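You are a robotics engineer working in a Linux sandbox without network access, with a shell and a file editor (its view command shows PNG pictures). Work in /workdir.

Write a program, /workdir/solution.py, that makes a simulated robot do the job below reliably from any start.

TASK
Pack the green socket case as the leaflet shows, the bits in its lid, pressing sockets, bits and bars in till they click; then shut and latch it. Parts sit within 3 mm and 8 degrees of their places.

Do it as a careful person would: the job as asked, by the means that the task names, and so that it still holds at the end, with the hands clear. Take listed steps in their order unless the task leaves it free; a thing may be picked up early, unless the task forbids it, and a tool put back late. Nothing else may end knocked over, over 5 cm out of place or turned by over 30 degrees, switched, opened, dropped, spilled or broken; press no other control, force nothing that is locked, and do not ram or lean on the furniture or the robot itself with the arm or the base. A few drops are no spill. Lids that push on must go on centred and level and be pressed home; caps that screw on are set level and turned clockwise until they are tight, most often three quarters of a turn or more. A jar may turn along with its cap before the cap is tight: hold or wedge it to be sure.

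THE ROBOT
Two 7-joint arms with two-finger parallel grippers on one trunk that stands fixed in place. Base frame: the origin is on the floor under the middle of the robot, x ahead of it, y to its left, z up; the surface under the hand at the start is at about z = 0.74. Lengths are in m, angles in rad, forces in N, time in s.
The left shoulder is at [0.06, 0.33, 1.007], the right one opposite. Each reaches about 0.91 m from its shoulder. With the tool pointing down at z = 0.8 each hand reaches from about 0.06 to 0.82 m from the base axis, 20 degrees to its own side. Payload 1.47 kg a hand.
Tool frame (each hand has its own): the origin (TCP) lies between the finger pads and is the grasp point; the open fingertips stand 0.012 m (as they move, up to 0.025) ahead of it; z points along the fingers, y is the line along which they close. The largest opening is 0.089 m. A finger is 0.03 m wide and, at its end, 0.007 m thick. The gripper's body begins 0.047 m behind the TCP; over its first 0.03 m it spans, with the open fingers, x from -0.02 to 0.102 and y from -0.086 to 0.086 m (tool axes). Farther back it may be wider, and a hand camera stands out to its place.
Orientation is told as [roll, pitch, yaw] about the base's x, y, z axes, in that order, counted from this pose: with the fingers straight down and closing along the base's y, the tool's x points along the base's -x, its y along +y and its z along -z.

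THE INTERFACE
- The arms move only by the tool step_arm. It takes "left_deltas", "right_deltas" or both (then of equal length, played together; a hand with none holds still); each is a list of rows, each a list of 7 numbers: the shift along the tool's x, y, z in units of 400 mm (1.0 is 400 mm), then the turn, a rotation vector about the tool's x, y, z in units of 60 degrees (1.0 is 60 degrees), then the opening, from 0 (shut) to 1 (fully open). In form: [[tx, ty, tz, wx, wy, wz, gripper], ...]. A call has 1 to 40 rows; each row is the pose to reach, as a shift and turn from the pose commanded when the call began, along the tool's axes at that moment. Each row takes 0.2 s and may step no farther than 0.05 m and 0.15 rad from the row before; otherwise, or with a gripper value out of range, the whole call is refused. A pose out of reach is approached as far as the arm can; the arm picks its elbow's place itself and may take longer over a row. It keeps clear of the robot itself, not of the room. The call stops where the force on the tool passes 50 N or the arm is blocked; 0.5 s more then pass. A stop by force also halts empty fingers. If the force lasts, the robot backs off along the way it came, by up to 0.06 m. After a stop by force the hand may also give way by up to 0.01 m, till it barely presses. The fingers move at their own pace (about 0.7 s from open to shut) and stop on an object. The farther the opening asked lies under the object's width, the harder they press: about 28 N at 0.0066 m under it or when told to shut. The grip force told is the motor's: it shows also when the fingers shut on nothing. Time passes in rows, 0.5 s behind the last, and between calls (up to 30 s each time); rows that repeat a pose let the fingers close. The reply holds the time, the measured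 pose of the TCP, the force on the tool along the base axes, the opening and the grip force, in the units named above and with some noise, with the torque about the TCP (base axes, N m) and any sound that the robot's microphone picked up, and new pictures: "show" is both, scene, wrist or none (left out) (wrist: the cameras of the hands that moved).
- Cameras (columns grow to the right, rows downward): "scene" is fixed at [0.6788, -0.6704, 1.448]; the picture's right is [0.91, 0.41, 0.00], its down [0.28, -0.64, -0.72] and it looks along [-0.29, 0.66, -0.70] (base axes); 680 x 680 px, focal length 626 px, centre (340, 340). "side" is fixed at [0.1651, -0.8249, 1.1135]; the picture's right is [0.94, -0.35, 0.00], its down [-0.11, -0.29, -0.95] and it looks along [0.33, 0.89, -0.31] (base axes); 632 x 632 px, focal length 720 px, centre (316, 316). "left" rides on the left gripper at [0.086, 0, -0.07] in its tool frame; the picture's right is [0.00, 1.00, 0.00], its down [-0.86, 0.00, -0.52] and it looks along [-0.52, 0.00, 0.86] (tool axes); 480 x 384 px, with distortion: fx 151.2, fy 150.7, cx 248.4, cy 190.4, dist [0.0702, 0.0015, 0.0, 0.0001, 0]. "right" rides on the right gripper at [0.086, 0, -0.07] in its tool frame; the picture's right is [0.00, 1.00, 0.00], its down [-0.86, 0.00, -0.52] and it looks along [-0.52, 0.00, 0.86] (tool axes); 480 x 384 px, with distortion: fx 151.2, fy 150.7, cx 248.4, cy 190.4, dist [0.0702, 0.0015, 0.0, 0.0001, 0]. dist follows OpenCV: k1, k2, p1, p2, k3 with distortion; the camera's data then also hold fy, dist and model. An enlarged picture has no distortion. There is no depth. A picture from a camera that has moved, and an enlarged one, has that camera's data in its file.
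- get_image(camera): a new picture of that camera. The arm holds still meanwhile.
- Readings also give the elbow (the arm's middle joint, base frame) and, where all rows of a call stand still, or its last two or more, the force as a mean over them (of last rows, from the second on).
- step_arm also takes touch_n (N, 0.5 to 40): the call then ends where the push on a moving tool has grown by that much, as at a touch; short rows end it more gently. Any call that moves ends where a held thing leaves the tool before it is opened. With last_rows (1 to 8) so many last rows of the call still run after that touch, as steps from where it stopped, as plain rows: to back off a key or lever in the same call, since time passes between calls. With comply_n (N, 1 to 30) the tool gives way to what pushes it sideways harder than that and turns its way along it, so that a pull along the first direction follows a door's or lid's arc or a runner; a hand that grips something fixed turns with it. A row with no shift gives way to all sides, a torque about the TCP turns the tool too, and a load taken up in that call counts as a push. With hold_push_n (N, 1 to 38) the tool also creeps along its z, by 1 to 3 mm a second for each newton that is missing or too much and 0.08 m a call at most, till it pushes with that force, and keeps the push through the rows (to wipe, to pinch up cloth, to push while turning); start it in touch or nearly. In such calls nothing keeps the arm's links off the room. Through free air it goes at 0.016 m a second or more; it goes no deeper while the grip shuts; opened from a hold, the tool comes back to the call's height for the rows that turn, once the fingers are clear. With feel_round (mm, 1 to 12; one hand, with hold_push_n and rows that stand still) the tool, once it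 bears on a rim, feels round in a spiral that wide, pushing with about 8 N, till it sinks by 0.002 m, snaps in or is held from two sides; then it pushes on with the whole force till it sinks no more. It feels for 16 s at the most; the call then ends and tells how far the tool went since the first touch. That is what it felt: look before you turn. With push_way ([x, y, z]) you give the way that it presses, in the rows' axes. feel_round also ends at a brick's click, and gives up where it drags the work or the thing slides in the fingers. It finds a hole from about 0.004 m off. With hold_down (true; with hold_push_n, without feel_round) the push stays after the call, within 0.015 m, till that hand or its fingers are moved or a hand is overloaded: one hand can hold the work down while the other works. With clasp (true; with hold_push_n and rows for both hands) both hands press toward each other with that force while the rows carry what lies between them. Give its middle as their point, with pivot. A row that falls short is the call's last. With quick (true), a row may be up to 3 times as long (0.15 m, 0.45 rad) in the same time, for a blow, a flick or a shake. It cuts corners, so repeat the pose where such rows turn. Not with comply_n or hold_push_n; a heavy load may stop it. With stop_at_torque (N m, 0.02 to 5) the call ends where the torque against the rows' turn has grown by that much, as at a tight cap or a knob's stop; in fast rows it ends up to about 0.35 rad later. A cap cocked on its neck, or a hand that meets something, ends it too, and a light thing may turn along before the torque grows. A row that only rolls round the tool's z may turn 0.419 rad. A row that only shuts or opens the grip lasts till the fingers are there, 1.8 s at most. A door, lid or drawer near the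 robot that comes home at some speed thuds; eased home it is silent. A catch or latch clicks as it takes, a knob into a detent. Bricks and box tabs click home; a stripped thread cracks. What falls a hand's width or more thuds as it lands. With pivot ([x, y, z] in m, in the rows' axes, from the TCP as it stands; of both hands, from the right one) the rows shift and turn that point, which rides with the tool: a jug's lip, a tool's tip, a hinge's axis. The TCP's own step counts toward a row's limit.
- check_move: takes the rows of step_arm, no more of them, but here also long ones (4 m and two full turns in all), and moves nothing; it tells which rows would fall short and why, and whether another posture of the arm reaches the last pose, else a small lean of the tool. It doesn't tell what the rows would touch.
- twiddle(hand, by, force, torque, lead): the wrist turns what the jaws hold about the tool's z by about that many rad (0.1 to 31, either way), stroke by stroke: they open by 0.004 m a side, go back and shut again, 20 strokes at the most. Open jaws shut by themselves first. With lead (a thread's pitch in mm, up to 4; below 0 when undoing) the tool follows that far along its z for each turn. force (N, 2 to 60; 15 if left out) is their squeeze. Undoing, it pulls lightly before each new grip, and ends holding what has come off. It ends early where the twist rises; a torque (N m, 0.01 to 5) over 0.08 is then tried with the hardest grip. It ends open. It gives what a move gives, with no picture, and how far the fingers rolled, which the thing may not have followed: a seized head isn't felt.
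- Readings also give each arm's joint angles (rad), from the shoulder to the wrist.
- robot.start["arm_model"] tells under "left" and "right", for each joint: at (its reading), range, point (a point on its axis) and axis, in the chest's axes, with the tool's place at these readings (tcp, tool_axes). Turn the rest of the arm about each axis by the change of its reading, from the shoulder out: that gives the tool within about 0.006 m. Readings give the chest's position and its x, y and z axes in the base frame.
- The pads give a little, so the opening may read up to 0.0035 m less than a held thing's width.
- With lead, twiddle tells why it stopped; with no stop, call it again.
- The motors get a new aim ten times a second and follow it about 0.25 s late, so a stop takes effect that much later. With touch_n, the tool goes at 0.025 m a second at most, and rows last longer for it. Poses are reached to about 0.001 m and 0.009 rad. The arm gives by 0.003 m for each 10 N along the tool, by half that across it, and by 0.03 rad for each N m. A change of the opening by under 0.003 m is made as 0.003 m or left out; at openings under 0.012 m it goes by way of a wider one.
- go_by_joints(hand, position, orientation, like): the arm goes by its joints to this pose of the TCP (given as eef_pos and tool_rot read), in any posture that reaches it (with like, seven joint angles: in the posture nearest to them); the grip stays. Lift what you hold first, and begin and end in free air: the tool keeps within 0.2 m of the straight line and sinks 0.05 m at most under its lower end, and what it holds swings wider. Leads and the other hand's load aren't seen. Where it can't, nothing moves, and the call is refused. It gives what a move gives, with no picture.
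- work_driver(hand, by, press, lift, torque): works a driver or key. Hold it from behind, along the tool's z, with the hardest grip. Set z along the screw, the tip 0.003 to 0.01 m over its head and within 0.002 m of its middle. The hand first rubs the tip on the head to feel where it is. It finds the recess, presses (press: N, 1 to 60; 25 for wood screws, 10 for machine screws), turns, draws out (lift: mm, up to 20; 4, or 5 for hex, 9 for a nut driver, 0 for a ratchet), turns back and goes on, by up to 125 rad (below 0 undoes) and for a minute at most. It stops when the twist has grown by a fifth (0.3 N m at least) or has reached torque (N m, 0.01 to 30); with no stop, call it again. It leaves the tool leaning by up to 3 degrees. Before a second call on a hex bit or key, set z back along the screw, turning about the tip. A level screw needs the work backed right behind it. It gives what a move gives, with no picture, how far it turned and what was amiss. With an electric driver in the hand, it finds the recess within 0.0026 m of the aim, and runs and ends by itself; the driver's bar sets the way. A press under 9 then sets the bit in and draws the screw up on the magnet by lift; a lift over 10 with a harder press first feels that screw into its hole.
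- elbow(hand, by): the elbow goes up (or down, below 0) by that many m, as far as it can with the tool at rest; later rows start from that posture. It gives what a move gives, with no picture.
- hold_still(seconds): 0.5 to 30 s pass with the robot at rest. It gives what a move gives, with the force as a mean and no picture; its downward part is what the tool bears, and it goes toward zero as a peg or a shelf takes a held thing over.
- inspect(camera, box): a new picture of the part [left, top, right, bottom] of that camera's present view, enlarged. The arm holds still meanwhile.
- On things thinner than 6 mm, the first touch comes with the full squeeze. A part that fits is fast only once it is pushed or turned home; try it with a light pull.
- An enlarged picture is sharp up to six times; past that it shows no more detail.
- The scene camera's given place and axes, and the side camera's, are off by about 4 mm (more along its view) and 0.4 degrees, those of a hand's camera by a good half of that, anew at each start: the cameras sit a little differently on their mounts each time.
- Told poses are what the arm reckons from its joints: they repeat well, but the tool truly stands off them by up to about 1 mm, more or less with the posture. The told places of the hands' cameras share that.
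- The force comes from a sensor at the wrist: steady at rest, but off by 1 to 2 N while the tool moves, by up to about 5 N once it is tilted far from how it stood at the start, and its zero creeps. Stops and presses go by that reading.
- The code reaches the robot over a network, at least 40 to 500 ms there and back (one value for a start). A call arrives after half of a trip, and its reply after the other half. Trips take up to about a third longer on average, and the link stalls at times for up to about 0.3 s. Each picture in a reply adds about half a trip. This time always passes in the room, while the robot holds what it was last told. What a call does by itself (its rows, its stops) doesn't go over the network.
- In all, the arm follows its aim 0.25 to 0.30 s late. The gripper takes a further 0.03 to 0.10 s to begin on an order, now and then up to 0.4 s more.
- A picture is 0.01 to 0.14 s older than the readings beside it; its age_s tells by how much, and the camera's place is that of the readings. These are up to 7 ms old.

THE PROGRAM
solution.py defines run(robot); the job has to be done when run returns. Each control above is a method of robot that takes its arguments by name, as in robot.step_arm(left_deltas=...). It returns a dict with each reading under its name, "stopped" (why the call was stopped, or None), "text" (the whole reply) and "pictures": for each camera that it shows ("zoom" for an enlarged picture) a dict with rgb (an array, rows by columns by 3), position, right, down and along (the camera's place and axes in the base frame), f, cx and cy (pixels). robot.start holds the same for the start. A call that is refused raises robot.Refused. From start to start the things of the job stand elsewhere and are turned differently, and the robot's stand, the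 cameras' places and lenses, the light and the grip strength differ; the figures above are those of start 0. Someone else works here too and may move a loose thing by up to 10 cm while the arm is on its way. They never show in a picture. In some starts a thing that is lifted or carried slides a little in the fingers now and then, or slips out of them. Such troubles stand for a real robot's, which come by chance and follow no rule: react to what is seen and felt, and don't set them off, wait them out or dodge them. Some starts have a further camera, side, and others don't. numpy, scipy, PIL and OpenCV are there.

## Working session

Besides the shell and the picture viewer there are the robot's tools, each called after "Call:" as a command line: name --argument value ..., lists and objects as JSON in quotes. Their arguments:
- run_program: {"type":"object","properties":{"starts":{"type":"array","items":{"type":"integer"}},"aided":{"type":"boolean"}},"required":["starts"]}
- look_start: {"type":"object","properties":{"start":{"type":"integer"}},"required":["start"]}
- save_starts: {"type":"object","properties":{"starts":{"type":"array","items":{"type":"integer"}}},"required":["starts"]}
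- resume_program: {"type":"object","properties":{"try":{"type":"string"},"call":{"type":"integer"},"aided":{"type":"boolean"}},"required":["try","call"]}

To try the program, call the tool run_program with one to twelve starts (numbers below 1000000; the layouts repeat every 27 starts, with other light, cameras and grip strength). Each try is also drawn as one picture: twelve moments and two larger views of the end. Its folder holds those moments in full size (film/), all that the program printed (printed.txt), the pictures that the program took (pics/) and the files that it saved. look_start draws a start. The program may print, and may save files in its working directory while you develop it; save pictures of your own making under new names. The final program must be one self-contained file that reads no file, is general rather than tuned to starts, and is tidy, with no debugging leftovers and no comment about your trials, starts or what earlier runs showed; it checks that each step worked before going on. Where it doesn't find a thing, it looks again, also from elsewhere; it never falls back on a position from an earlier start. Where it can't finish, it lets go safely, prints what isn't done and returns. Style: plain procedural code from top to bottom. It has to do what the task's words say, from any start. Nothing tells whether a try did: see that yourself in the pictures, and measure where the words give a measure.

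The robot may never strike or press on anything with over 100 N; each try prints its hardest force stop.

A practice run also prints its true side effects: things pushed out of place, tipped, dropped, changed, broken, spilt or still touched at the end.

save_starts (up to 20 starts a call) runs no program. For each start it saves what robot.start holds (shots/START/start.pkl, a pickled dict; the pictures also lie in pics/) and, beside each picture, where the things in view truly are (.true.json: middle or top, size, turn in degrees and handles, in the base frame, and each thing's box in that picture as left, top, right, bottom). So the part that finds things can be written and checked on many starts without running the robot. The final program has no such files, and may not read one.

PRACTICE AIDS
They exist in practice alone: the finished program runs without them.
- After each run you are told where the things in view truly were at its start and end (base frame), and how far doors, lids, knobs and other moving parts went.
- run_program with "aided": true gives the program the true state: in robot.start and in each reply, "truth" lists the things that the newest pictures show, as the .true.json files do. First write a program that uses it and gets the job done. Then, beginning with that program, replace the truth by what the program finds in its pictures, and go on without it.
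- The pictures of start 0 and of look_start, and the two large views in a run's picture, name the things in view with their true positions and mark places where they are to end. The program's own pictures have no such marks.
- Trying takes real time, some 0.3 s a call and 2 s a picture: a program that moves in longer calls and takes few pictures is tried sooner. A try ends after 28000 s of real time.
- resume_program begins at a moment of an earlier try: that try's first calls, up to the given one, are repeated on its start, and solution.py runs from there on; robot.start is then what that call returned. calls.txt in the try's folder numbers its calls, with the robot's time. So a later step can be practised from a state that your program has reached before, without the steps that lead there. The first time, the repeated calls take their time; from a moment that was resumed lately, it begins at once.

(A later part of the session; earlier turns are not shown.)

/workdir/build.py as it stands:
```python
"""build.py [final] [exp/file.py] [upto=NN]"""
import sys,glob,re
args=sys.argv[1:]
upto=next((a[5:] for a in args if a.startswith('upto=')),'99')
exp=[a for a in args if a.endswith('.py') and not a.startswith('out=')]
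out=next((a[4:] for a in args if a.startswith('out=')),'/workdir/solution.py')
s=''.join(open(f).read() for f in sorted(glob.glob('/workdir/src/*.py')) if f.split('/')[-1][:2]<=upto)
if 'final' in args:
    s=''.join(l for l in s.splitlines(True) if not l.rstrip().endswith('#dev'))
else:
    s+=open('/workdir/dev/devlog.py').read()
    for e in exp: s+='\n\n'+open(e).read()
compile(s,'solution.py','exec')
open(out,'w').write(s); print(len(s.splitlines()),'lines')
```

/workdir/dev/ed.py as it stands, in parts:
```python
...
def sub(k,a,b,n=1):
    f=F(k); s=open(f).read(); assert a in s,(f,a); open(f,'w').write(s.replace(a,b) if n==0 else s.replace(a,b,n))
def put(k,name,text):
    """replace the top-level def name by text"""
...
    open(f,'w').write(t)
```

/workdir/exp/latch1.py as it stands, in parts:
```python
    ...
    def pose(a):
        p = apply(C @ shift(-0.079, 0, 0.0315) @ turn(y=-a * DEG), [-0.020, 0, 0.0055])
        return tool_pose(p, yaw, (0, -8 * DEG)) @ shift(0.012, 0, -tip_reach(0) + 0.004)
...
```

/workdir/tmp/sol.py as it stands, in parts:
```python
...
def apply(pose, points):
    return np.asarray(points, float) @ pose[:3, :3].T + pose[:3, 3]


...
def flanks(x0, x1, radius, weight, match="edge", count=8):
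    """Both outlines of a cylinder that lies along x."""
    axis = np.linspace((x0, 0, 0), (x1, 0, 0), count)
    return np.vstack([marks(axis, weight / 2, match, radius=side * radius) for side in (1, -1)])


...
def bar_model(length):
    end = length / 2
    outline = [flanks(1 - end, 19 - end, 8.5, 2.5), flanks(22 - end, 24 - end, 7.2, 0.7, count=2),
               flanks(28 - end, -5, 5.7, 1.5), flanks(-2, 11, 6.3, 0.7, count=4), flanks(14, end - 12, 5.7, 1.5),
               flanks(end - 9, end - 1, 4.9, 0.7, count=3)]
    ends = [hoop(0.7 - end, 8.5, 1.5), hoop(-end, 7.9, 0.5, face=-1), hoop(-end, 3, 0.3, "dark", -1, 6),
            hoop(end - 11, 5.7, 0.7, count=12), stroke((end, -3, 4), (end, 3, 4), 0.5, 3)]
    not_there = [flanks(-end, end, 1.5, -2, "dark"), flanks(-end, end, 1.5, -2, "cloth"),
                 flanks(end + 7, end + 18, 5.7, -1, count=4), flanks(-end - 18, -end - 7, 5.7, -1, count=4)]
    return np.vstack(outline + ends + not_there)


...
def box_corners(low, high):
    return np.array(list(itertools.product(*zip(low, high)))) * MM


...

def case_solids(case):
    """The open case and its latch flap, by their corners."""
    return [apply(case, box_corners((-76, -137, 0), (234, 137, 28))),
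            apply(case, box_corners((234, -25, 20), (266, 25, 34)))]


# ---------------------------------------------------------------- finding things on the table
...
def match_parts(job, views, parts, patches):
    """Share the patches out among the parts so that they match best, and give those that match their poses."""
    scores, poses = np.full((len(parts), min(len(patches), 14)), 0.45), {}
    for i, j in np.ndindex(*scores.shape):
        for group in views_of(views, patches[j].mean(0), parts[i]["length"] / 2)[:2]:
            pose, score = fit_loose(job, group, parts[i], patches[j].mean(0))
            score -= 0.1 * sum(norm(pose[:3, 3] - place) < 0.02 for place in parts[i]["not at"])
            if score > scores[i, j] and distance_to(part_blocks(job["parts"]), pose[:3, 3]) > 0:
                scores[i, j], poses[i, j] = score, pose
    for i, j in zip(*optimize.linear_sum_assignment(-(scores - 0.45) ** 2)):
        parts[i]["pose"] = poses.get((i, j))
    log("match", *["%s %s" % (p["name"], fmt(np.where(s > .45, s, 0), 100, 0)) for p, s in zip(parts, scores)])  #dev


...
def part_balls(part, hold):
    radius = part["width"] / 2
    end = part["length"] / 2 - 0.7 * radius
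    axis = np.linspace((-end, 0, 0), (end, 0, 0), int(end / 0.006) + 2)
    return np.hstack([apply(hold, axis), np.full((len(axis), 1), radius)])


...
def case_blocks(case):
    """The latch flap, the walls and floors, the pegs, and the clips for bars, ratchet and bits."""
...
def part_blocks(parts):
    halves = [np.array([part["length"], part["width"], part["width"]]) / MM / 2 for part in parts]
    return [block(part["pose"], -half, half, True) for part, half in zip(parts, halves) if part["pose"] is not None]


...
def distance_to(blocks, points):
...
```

```bash
cd /workdir && cat src/80_closing.py src/90_main.py exp/short.py dev/devlog.py dev/ed.py tmp/c7.py tmp/c4.py
```

```text
# ---------------------------------------------------------------- shutting and latching the case

def on_flap(case, lid, fold, point):
    """A point of the latch flap, in mm from its pivot, with the lid swung and the flap folded up by these degrees."""
    pivot = case @ shift(0.078, 0, 0.027) @ turn(y=-lid * DEG) @ shift(0.158, 0, -0.0045)
    return apply(pivot @ turn(y=-fold * DEG), np.multiply(point, MM))


def lid_strokes(case, yaw, pitch, first_roll):
    """Tool poses that fold the flap up with one pad, swing the lid over by it, and lower the lid on one finger."""
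    def tool(point, roll, opening, depth, aside):
        depth = (depth - 11 * np.sin(abs(pitch) * DEG)) / np.cos(pitch * DEG)
        stance = tool_pose((aside * MM, 0, 0), yaw * DEG, (0, pitch * DEG))
        return moved_to(case, point) @ turn(y=-roll * DEG) @ stance @ shift(z=depth * MM - tip_reach(opening * MM))

    folds = [(20, -5), (20, 0), *[(fold, np.interp(fold, (40, 75), (2, 0))) for fold in range(20, 76, 5)]]
    fold_up = [tool(on_flap(case, 0, fold, (27.5, 0, -5.5)), first_roll, 48, 13 - 0.4 * first_roll, -24 - press)
               for fold, press in folds]
    rolls = [(lid, np.interp(lid, (30, 140), (first_roll, 52))) for lid in range(0, 141, 4)]
    swing_over = [tool(on_flap(case, lid, min(78, 93 + roll - lid), (25, 0, 0)), roll, 10, 10, 0)
                  for lid, roll in rolls]
    lower = [tool(on_flap(case, lid, -3, (25, 0, 4.5)), 52, 22, 10, 11)
             for lid in [*range(140, 174, 2), *np.arange(174, 182, 0.5)]]
    return fold_up, swing_over, lower


def lid_stance(job, case):
    """The hand and the stance with which the lid is shut most easily, and the cost."""
    options = []
    for stance in itertools.product((90, -90), (0, 20, -20, 35, -35), (0, 6, 12)):
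        poses = np.array([pose for poses in lid_strokes(case, *stance) for pose in poses[::6]])
        room = clearance(room_blocks(job), poses, gripper_balls(0.048)).min()
        for hand in HANDS:
            cost = strain(room, reach(job, hand, poses).min(), 0.005) + abs(stance[1]) / 20 + stance[2] / 12
            options.append((cost, hand, stance))
    return min(options)


def is_in_reach(job, case):
    """Whether the clips for the bits and the latch flap can be reached with the case at that pose."""
    clips = [np.array([case @ tool_pose((0.158, y * MM, 0.036), yaw) for y in BIT_CLIPS]) for yaw in (0, np.pi)]
    slacks = np.max([reach(job, hand, tools) for hand in HANDS for tools in clips], axis=0)
    return slacks.min() > 0.1 and lid_stance(job, case)[0] < 5


def draw_case(job):
    """If the case stands out of reach, draw it nearer by the wall at its hinge, no farther than need be."""
    steps = np.arange(0, 0.13, 0.015)
    distance = next((step for step in steps if is_in_reach(job, job["case"] @ shift(-step))), 0)
    if distance > 0:
        hand = "left" if job["case"][1, 3] > 0 else "right"
        behind_wall = tool_pose((0.108, 0, 0.017 + tip_reach(0.08)), 0)
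        park(job, other(hand))
        travel(job, hand, job["case"] @ behind_wall, 0.08)
        track_case(job, hand, (0.108, 0, 0), 0.1)
        tool = job["case"] @ behind_wall
        job["stale"] = True
        travel(job, hand, tool)
        glide(job, hand, shift(z=0.025) @ tool, pace=0.015)
        if feel(job, hand, tool, 5):
            raise Setback("the fingers met something in the lid")
        feel(job, hand, job["case"] @ shift(-distance - 0.01) @ behind_wall, 25)
        glide(job, hand, job[hand]["aim"] @ shift(-0.003))
        rise(job, hand)
        survey(job)


def sight_shut_case(job, hand):
    """Measure the shut case from above."""
    arm = job[hand]
    station = job["case"] @ tool_pose((0, 0, 0.19), side_of(hand) * 90 * DEG, (0, 10 * DEG))
    station[:2, 3] += (job["case"] - station @ arm["mount"])[:2, 3]
    park(job, other(hand))
    fly(job, hand, station, 0.06)
    views = [photograph(job, hand, ring(apply(job["case"], (0, y, 0.054)), 0.11)) for y in (0.07, -0.07)]
    dump(job, "shut", views=views, case=job["case"], truth=job["robot"].truth)  #dev
    case = find_shut_case(views)
    if case is None:
        raise Setback("the shut case is not in view")
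    job["case"], job["shut"] = case, True


def shut_lid(job):
    """Swing the lid over by its latch flap and ease it down."""
    _, hand, stance = lid_stance(job, job["case"])
    arm = job[hand]
    log("--- lid", hand, stance)  #dev
    park(job, other(hand))
    for _ in range(2):
        travel(job, hand, lid_strokes(job["case"], *stance)[0][0], 0.048)
        track_case(job, hand, (0.18, 0, 0), 0.1)
    fold_up, swing_over, lower = lid_strokes(job["case"], *stance)
    settle(job, hand, shift(z=0.03) @ fold_up[0])
    if feel(job, hand, fold_up[0], 5):
        raise Setback("the fingers met something beside the latch flap")
    follow(job, hand, fold_up)
    glide(job, hand, swing_over[0], pace=0.01)
    for poses in ([arm["aim"]], swing_over[:6], swing_over[6:18], swing_over[18:]):
        follow(job, hand, poses, 0)
        if not 0.002 < arm["width"] < 0.02:
            raise Setback("the latch flap is not between the fingers")
    play(job, hand, [arm["aim"]], 0.014)
    glide(job, hand, lower[0], 0.022, 0.002)
    play(job, hand, lower, touch_n=12)
    glide(job, hand, arm["aim"] @ shift(z=-0.03), pace=0.005)
    glide(job, hand, raised(arm["aim"], TABLE + 0.13), pace=0.02)
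    sight_shut_case(job, hand)


def latch_strokes(case):
    """Tool poses that fold the flap down, the pose from which it is pressed, and the one that backs the case."""
    fold_down = [moved_to(case @ tool_pose((0, 0, 0), 0, (0, -8 * DEG)), on_flap(case, 180, fold, (19.5, 0, -5)))
                 @ shift(0.012, 0, 0.004 - tip_reach(0)) for fold in range(-25, 86, 5)]
    before = case @ tool_pose((-0.108, 0, 0.002 + tip_reach(0)), 0)
    behind = case @ tool_pose((0.091, 0, 0.01 + tip_reach(0.06)), np.pi)
    return fold_down, before, behind


def latch_hands(job):
    """The hand that presses the latch and the one that backs the case."""
    _, before, behind = latch_strokes(job["case"])
    ease = {hand: min(reach(job, hand, before[None]), reach(job, other(hand), behind[None])) for hand in HANDS}
    return max(HANDS, key=ease.get), other(max(HANDS, key=ease.get))


def step_both(job, goals):
    """Move both hands at once. Returns why they stopped, or None."""
    reply = job["robot"].step_arm(**{hand + "_deltas": [row_to(job[hand], goals[hand])] * 2 for hand in HANDS})
    note_readings(job, reply)
    listen(job, reply)
    for hand in HANDS:
        job[hand]["aim"] = job[hand]["pose"] if reply["stopped"] else goals[hand]
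        log_move(job, hand, reply, 2, {})  #dev
    return reply["stopped"]


def latch(job):
    """Fold the flap down and press it onto its catch, with the other hand behind the case."""
    front, back = latch_hands(job)
    fold_down, before, behind = latch_strokes(job["case"])
    inward = {front: job["case"][:3, 0], back: -job["case"][:3, 0]}
    log("--- latch", front)  #dev
    park(job, front)
    clear_of_case = shift(*-0.016 * inward[back]) @ behind
    travel(job, back, raised(clear_of_case, TABLE + 0.12), 0.06)
    if feel(job, back, clear_of_case, 5) or not feel(job, back, shift(*0.005 * inward[back]) @ behind, 2.5):
        raise Setback("the back of the case is not where it was seen")
    log("back at", fmt(apply(inverse(job["case"]), job[back]["pose"][:3, 3])))  #dev
    travel(job, front, raised(fold_down[0], TABLE + 0.12), 0)
    job["clicked"] = False
    if feel(job, front, fold_down[0], 5):
        raise Setback("the fingers met something over the latch flap")
    play(job, front, fold_down, touch_n=15)
    glide(job, front, shift(*-0.008 * inward[front]) @ job[front]["aim"], pace=0.005)
    feel(job, front, shift(*-0.004 * inward[front]) @ before, 5)
    for _ in range(24):
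        if job["clicked"] or norm(job[front]["force"]) > 42:
            break
        steps = {hand: 0.002 if hand == front or norm(job[front]["force"]) > 5 else 0 for hand in HANDS}
        if step_both(job, {hand: push_step(job[hand], inward[hand], steps[hand]) for hand in HANDS}):
            break
    job["latched"] = job["clicked"]
    step_both(job, {hand: moved_to(job[hand]["aim"], job[hand]["pose"][:3, 3] - 0.01 * inward[hand]) for hand in HANDS})
    for hand in (front, back):
        glide(job, hand, raised(job[hand]["aim"], TABLE + 0.13), pace=0.015)
    log("===== latch clicked", job["latched"])  #dev
    if not job["latched"]:
        raise Setback("the latch has not clicked")


# ---------------------------------------------------------------- the job

def begin(robot):
    start = robot.start
    chest = shift(*start["chest position"])
    chest[:3, :3] = np.transpose(start["chest axes"])
    job = {"robot": robot, "parts": leaflet_parts(), "surveys": 0, "stale": True, "clicked": False,
           "shut": False, "latched": False}
    for hand in HANDS:
        job[hand] = {"chest": chest, "part": None, "parked": False, "mount_error": np.zeros(3), "mount errors": [],
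                     "model": {key: np.array(value, float) for key, value in start["arm_model"][hand].items()}}
    note_readings(job, start)
    for hand in HANDS:
        arm, lens = job[hand], start["pictures"][hand]
        arm.update(aim=arm["pose"], opening=min(arm["width"], FULL_OPENING), lens=lens,
                   mount=inverse(arm["pose"]) @ camera_pose(lens))
    return job


def refresh(job):
    survey(job)
    if not job["shut"]:
        draw_case(job)


def pack(job, part):
    """Bring one part into its seat, looking again after each setback."""
    setbacks = 0
    for _ in range(14):
        if part["seated"] or setbacks == 5:
            break
        checkpoint(job)  #dev
        try:
            if job["stale"] or part["pose"] is None:
                refresh(job)
            if part["pose"] is None:
                raise Setback(f"the {part['name']} is not in view")
            way = next_move(job, part)
            log("--- move", part["name"], way["hand"], fmt(yaw_and_lean(way["tool"])[1], 1 / DEG, 0), "cost %.1f" % way["cost"], "seat" if way["rest"] is None else fmt(way["rest"][:3, 3]))  #dev
            if take(job, part, way):
                if way["rest"] is None:
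                    seat_part(job, way["hand"], way["goal"])
                else:
                    put_down(job, way["hand"], way)
        except (Setback, job["robot"].Refused) as setback:
            print(f"Setback with the {part['name']}: {setback}")
            log("!!!!!", setback)  #dev
            setbacks += 1
            for hand in HANDS:
                free_hand(job, hand)


def close_case(job):
    """Shut and latch the case, looking again after each setback."""
    for _ in range(5):
        if job["latched"]:
            break
        checkpoint(job)  #dev
        try:
            if job["stale"]:
                refresh(job)
            if job["shut"]:
                sight_shut_case(job, latch_hands(job)[1])
            else:
                shut_lid(job)
            checkpoint(job)  #dev
            latch(job)
        except (Setback, job["robot"].Refused) as setback:
            print(f"Setback with the lid: {setback}")
            log("!!!!!", setback)  #dev
            job["stale"] = True
            for hand in HANDS:
                back_away(job, hand)


def run(robot):
    robot = Counting(robot)  #dev
    job = begin(robot)
    for part in job["parts"] * 3:
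        pack(job, part)
    left_out = [part["name"] for part in job["parts"] if not part["seated"]]
    if not left_out:
        close_case(job)
    for hand in HANDS:
        try:
            park(job, hand)
        except (Setback, robot.Refused) as setback:
            print(f"The {hand} hand is lifted but not parked: {setback}")
    if left_out:
        print("Not done: the case is still open, and these are not packed:", ", ".join(left_out))
    elif not job["latched"]:
        print("Not done: the case is packed but not", "latched." if job["shut"] else "shut.")
    else:
        print("The case is packed, shut and latched.")


_pack = pack
def pack(job, part):
    if part["name"] in ("ratchet", "red bit", "orange bit", "19 mm socket"):
        _pack(job, part)
    if part["name"] == "white bit":
        job["parts"] = [p for p in job["parts"] if p["seated"]]


T0 = time.time()
STD = ("time_s", "left_", "right_", "chest", "right joints allow", "left joints allow", "truth")


def log(*a):
    with open("log.txt", "a") as f:
        print("[%4.0f]" % (time.time() - T0), *a, file=f)


def fmt(v, k=1000, n=1):
    return "(" + " ".join("%.*f" % (n, x * k) for x in np.ravel(v)) + ")"


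def log_move(job, hand, reply, n, options):
    arm = job[hand]
    yaw, lean = yaw_and_lean(arm["pose"])
    extra = [l for l in reply["text"].split("\n") if not l.startswith(STD)]
    log("   #%d t%.0f %s n%d" % (getattr(job["robot"], "calls", 0), reply["time_s"], hand[0], n), fmt(arm["pose"][:3, 3]), fmt([yaw, *lean], 1 / DEG, 0), "err", fmt(arm["pose"][:3, 3] - arm["aim"][:3, 3]),
        "F", fmt(arm["force"], 1), "w %.1f/%.1f g%.0f" % (arm["width"] * 1000, arm["opening"] * 1000, reply[hand + "_grasp_force"]), "q", fmt(arm["joints"], 1, 2), "M", fmt(reply[hand + "_wrist_torque"], 1, 2), options or "", " | ".join(extra).replace("the force on the tool changed by as much as was asked; the commanded pose now lies on the row's line, as far along as the tool got", "TOUCH"))


class Counting:
    def __init__(self, robot):
        self.robot, self.calls, self.start, self.Refused, self.truth = robot, 0, robot.start, robot.Refused, {}
        for t in robot.start.get("truth") or []:
            self.truth[t["name"]] = t

    def __getattr__(self, name):
        def call(**k):
            self.calls += 1
            r = getattr(self.robot, name)(**k)
            for t in r.get("truth") or []:
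                self.truth[t["name"]] = t
            self.last = r
            return r
        return call


def dump(job, tag, **data):
    import pickle
    def slim(v):
            return {k: (cv2.imencode(".png", x)[1].tobytes() if k == "rgb" else slim(x)) for k, x in v.items() if k not in ("robot", "layers", "colour", "heights")}
        if isinstance(v, (list, tuple)):
            return type(v)(slim(x) for x in v)
        return v
    pickle.dump(slim(data), open("d%04d_%s.pkl" % (job["robot"].calls, tag), "wb"))


def checkpoint(job):
    import pickle
    state = {k: v for k, v in job.items() if k != "robot"}
    state["parts"] = [{k: v for k, v in p.items() if k != "model"} for p in job["parts"]]
    for h in HANDS:
        state[h] = {**job[h], "lens": {k: v for k, v in job[h]["lens"].items() if k != "rgb"}}
    pickle.dump(state, open("k%04d.pkl" % job["robot"].calls, "wb"))
import re,glob
def F(k): return glob.glob('/workdir/src/%s*'%k)[0]
def sub(k,a,b,n=1):
    f=F(k); s=open(f).read(); assert a in s,(f,a); open(f,'w').write(s.replace(a,b) if n==0 else s.replace(a,b,n))
def put(k,name,text):
    """replace the top-level def name by text"""
    f=F(k); s=open(f).read(); m=re.search(r'^def %s\(.*?(?=\n\n\n|\n?\Z)'%name,s,re.S|re.M); assert m,(f,name)
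    t=s[:m.start()]+text.strip('\n')+s[m.end():]
    if not text.strip(): t=s[:m.start()].rstrip('\n')+s[m.end():]
    open(f,'w').write(t)
import sys; sys.path.insert(0,'/workdir/dev')
from vis import *
sol.log=lambda *a: print(' ',*a[1:]) if a[0]=='match' and any('white' in x or 'bar' in x for x in a) else 0
for s in range(6):
    d=survey_data(s); job={'room':find_room(d['views']),'parts':leaflet_parts(),'case':find_case(d['views'])}
    print(s); find_parts(job,d['views']); print('   missing',[p['name'] for p in missing(job)],'19:',job['parts'][7]['pose'][2,0])
for s,k,n in [(5,1,7),(5,2,8),(0,1,1),(0,2,2),(0,3,2),(0,5,5)]:
    F=sorted(glob.glob(f'/workdir/runs/016_start{s}/*survey.pkl'))
    d=load(F[0])
    for v in d['views']: v['layers']={}
    job={'room':find_room(d['views']),'parts':leaflet_parts()}
    d=load(F[k])
    for v in d['views']: v['layers']={}
    job['case']=find_case(d['views'])
    for p in job['parts'][:n]: p['seated']=True
    place_case(job,job['case']); print(s,k)
    find_parts(job,d['views']); print('   missing',[p['name'] for p in missing(job)],'19:',job['parts'][7]['pose'][2,0])
import sys; sys.path.insert(0,'/workdir/dev')
from vis import *
R=[]
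orig=sol.fit_loose
def spy(job,views,part,point):
    hidden=[]
    pose,score=orig(job,views,part,point)
    if part['colour']=='white' and score>.4:
        v=max(views,key=lambda v:aspect(v,clear_pixels(v,hidden),part['model'],pose[None])[2].sum())
        R.append((score,overlay(v,[(part['model'],pose)],200,hidden=hidden,text=f"{part[chr(110)+chr(97)+chr(109)+chr(101)][:9]} {score:.2f} {int(lies_in(job[chr(99)+chr(97)+chr(115)+chr(101)],point))}",pad=30)))
    return pose,score
sol.fit_loose=spy; sol.log=lambda *a:None
ims=[]
for s,k,n in [(5,1,7),(5,2,8),(0,1,1),(0,3,2)]:
    F=sorted(glob.glob(f'/workdir/runs/016_start{s}/*survey.pkl'))
    d=load(F[0])
    for v in d['views']: v['layers']={}
    job={'room':find_room(d['views']),'parts':leaflet_parts()}
    d=load(F[k])
    for v in d['views']: v['layers']={}
    job['case']=find_case(d['views']); R.clear()
    for p in job['parts'][:n]: p['seated']=True
    place_case(job,job['case'])
    t=time.time(); find_parts(job,d["views"]); print(time.time()-t,[p["name"] for p in missing(job)])
    r=[i for _,i in sorted(R,key=lambda a:-a[0])[:10]]; ims+=r+[r[0]*0]*(10-len(r))
save('/workdir/tmp/c1.png',mont(ims,10,160))
```

```bash
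cd /workdir && cat > tmp/e1.py <<'EOF'
import sys; sys.path.insert(0,'/workdir/dev')
from ed import *
put('40','case_solids','''
def case_solids(case):
    """The open case, the tabs on its lid and its latch flap, by their corners."""
    boxes = [((-76, -137, 0), (234, 137, 28)), ((234, -96, 10), (240, 96, 28)), ((234, -25, 20), (266, 25, 34))]
    return [apply(case, box_corners(low, high)) for low, high in boxes]
''')
sub('45','''    scores, poses = np.full((len(parts), min(len(patches), 14)), 0.45), {}
''','''    scores, poses = np.full((len(parts), min(len(patches), 14)), 0.45), {}
    solid = case_blocks(job["case"])[3:9] + part_blocks(job["parts"])
''')
sub('45','''            if score > scores[i, j] and distance_to(part_blocks(job["parts"]), pose[:3, 3]) > 0:
''','''            if score > scores[i, j] and distance_to(solid, part_balls(parts[i], pose)[:, :3]).min() > 0.002:
''')
sub('40','''    not_there = [flanks(-end, end, 1.5, -2, "dark"), flanks(-end, end, 1.5, -2, "cloth"),
''','''    not_there = [*[flanks(-end, end, 1.5, -2, stray) for stray in ("dark", "cloth", "shell")],
''')
EOF
python3 tmp/e1.py && python3 build.py && timeout 570 python3 tmp/c7.py
```

```text
1859 lines
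0
  19 mm socket (0 0 0 64 0 0 0 0 0) long bar (64 0 0 0 0 0 0 0 0) short bar (47 55 0 0 0 0 0 0 0) white bit (48 48 67 0 0 0 0 0 0)
   missing [] 19: 1.0
1
  19 mm socket (0 0 0 0 74 51 0 0) long bar (68 46 46 0 0 0 0 0) short bar (60 48 47 61 0 0 0 0) white bit (48 0 0 0 0 77 0 0)
   missing [] 19: 1.0
2
  19 mm socket (48 49 0 69 0 0) long bar (71 0 0 0 49 0) short bar (61 0 58 0 0 0) white bit (47 68 49 0 0 0)
   missing [] 19: 1.0
3
  19 mm socket (0 75 48 0 0 0 0 0 0 0 0) long bar (65 0 0 0 0 0 49 0 0 47 0) short bar (47 0 0 0 74 0 0 0 0 50 49) white bit (0 0 67 0 50 48 0 0 0 45 0)
   missing [] 19: 0.9999999999999999
4
  19 mm socket (0 0 0 51 74 46 0 0 0 0) long bar (59 47 0 0 0 0 0 0 47 0) short bar (51 0 63 0 0 0 0 0 0 0) white bit (0 0 60 66 0 0 0 0 0 0)
   missing [] 19: 1.0
5
  19 mm socket (0 0 47 69 0 53 0 0) long bar (57 0 0 0 0 0 0 0) short bar (48 61 0 0 0 0 0 0) white bit (50 54 67 46 0 0 47 0)
   missing [] 19: 1.0
5 1
  19 mm socket (0 0 0 70 0 61 62 0 0) long bar (60 0 0 0 0 0 53 0 0) short bar (51 60 0 0 0 0 48 0 0) white bit (47 54 68 0 0 49 50 0 0)
   missing [] 19: 1.0
5 2
  long bar (59 0 0 0 0 0 0 0 0) short bar (48 61 0 0 0 0 0 54 0) white bit (47 48 68 0 0 0 0 58 0)
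   missing [] 19: 1.0
0 1
  19 mm socket (0 60 0 0 0 0 0) long bar (63 0 0 0 0 0 0) short bar (47 0 54 0 0 0 0) white bit (50 0 51 68 0 0 0)
   missing [] 19: 1.0
0 2
  12 mm socket (0 0 0 0 45 0 0 48 0 0 0 0) 19 mm socket (0 0 0 0 46 69 0 52 0 49 0 0) long bar (61 0 0 0 0 0 48 0 0 0 0 0) short bar (51 51 0 0 0 0 0 0 0 0 0 0) white bit (0 0 0 0 68 0 0 0 0 0 0 0)
   missing [] 19: 1.0
0 3
  12 mm socket (0 0 0 0 0 66 0 0 0) 19 mm socket (0 0 0 0 64 0 0 0 0) long bar (62 0 0 0 0 0 45 0 0) short bar (49 56 0 0 0 0 0 0 0) white bit (47 47 69 0 0 0 0 0 0)
   missing [] 19: 1.0
0 5
  19 mm socket (0 0 0 46 0 71 0 0 0 0 50) long bar (63 0 0 0 48 0 47 0 47 0 0) short bar (51 52 0 0 0 0 0 0 0 0 0) white bit (0 49 0 68 0 0 0 0 46 0 0)
   missing [] 19: 0.9999999999999999
```

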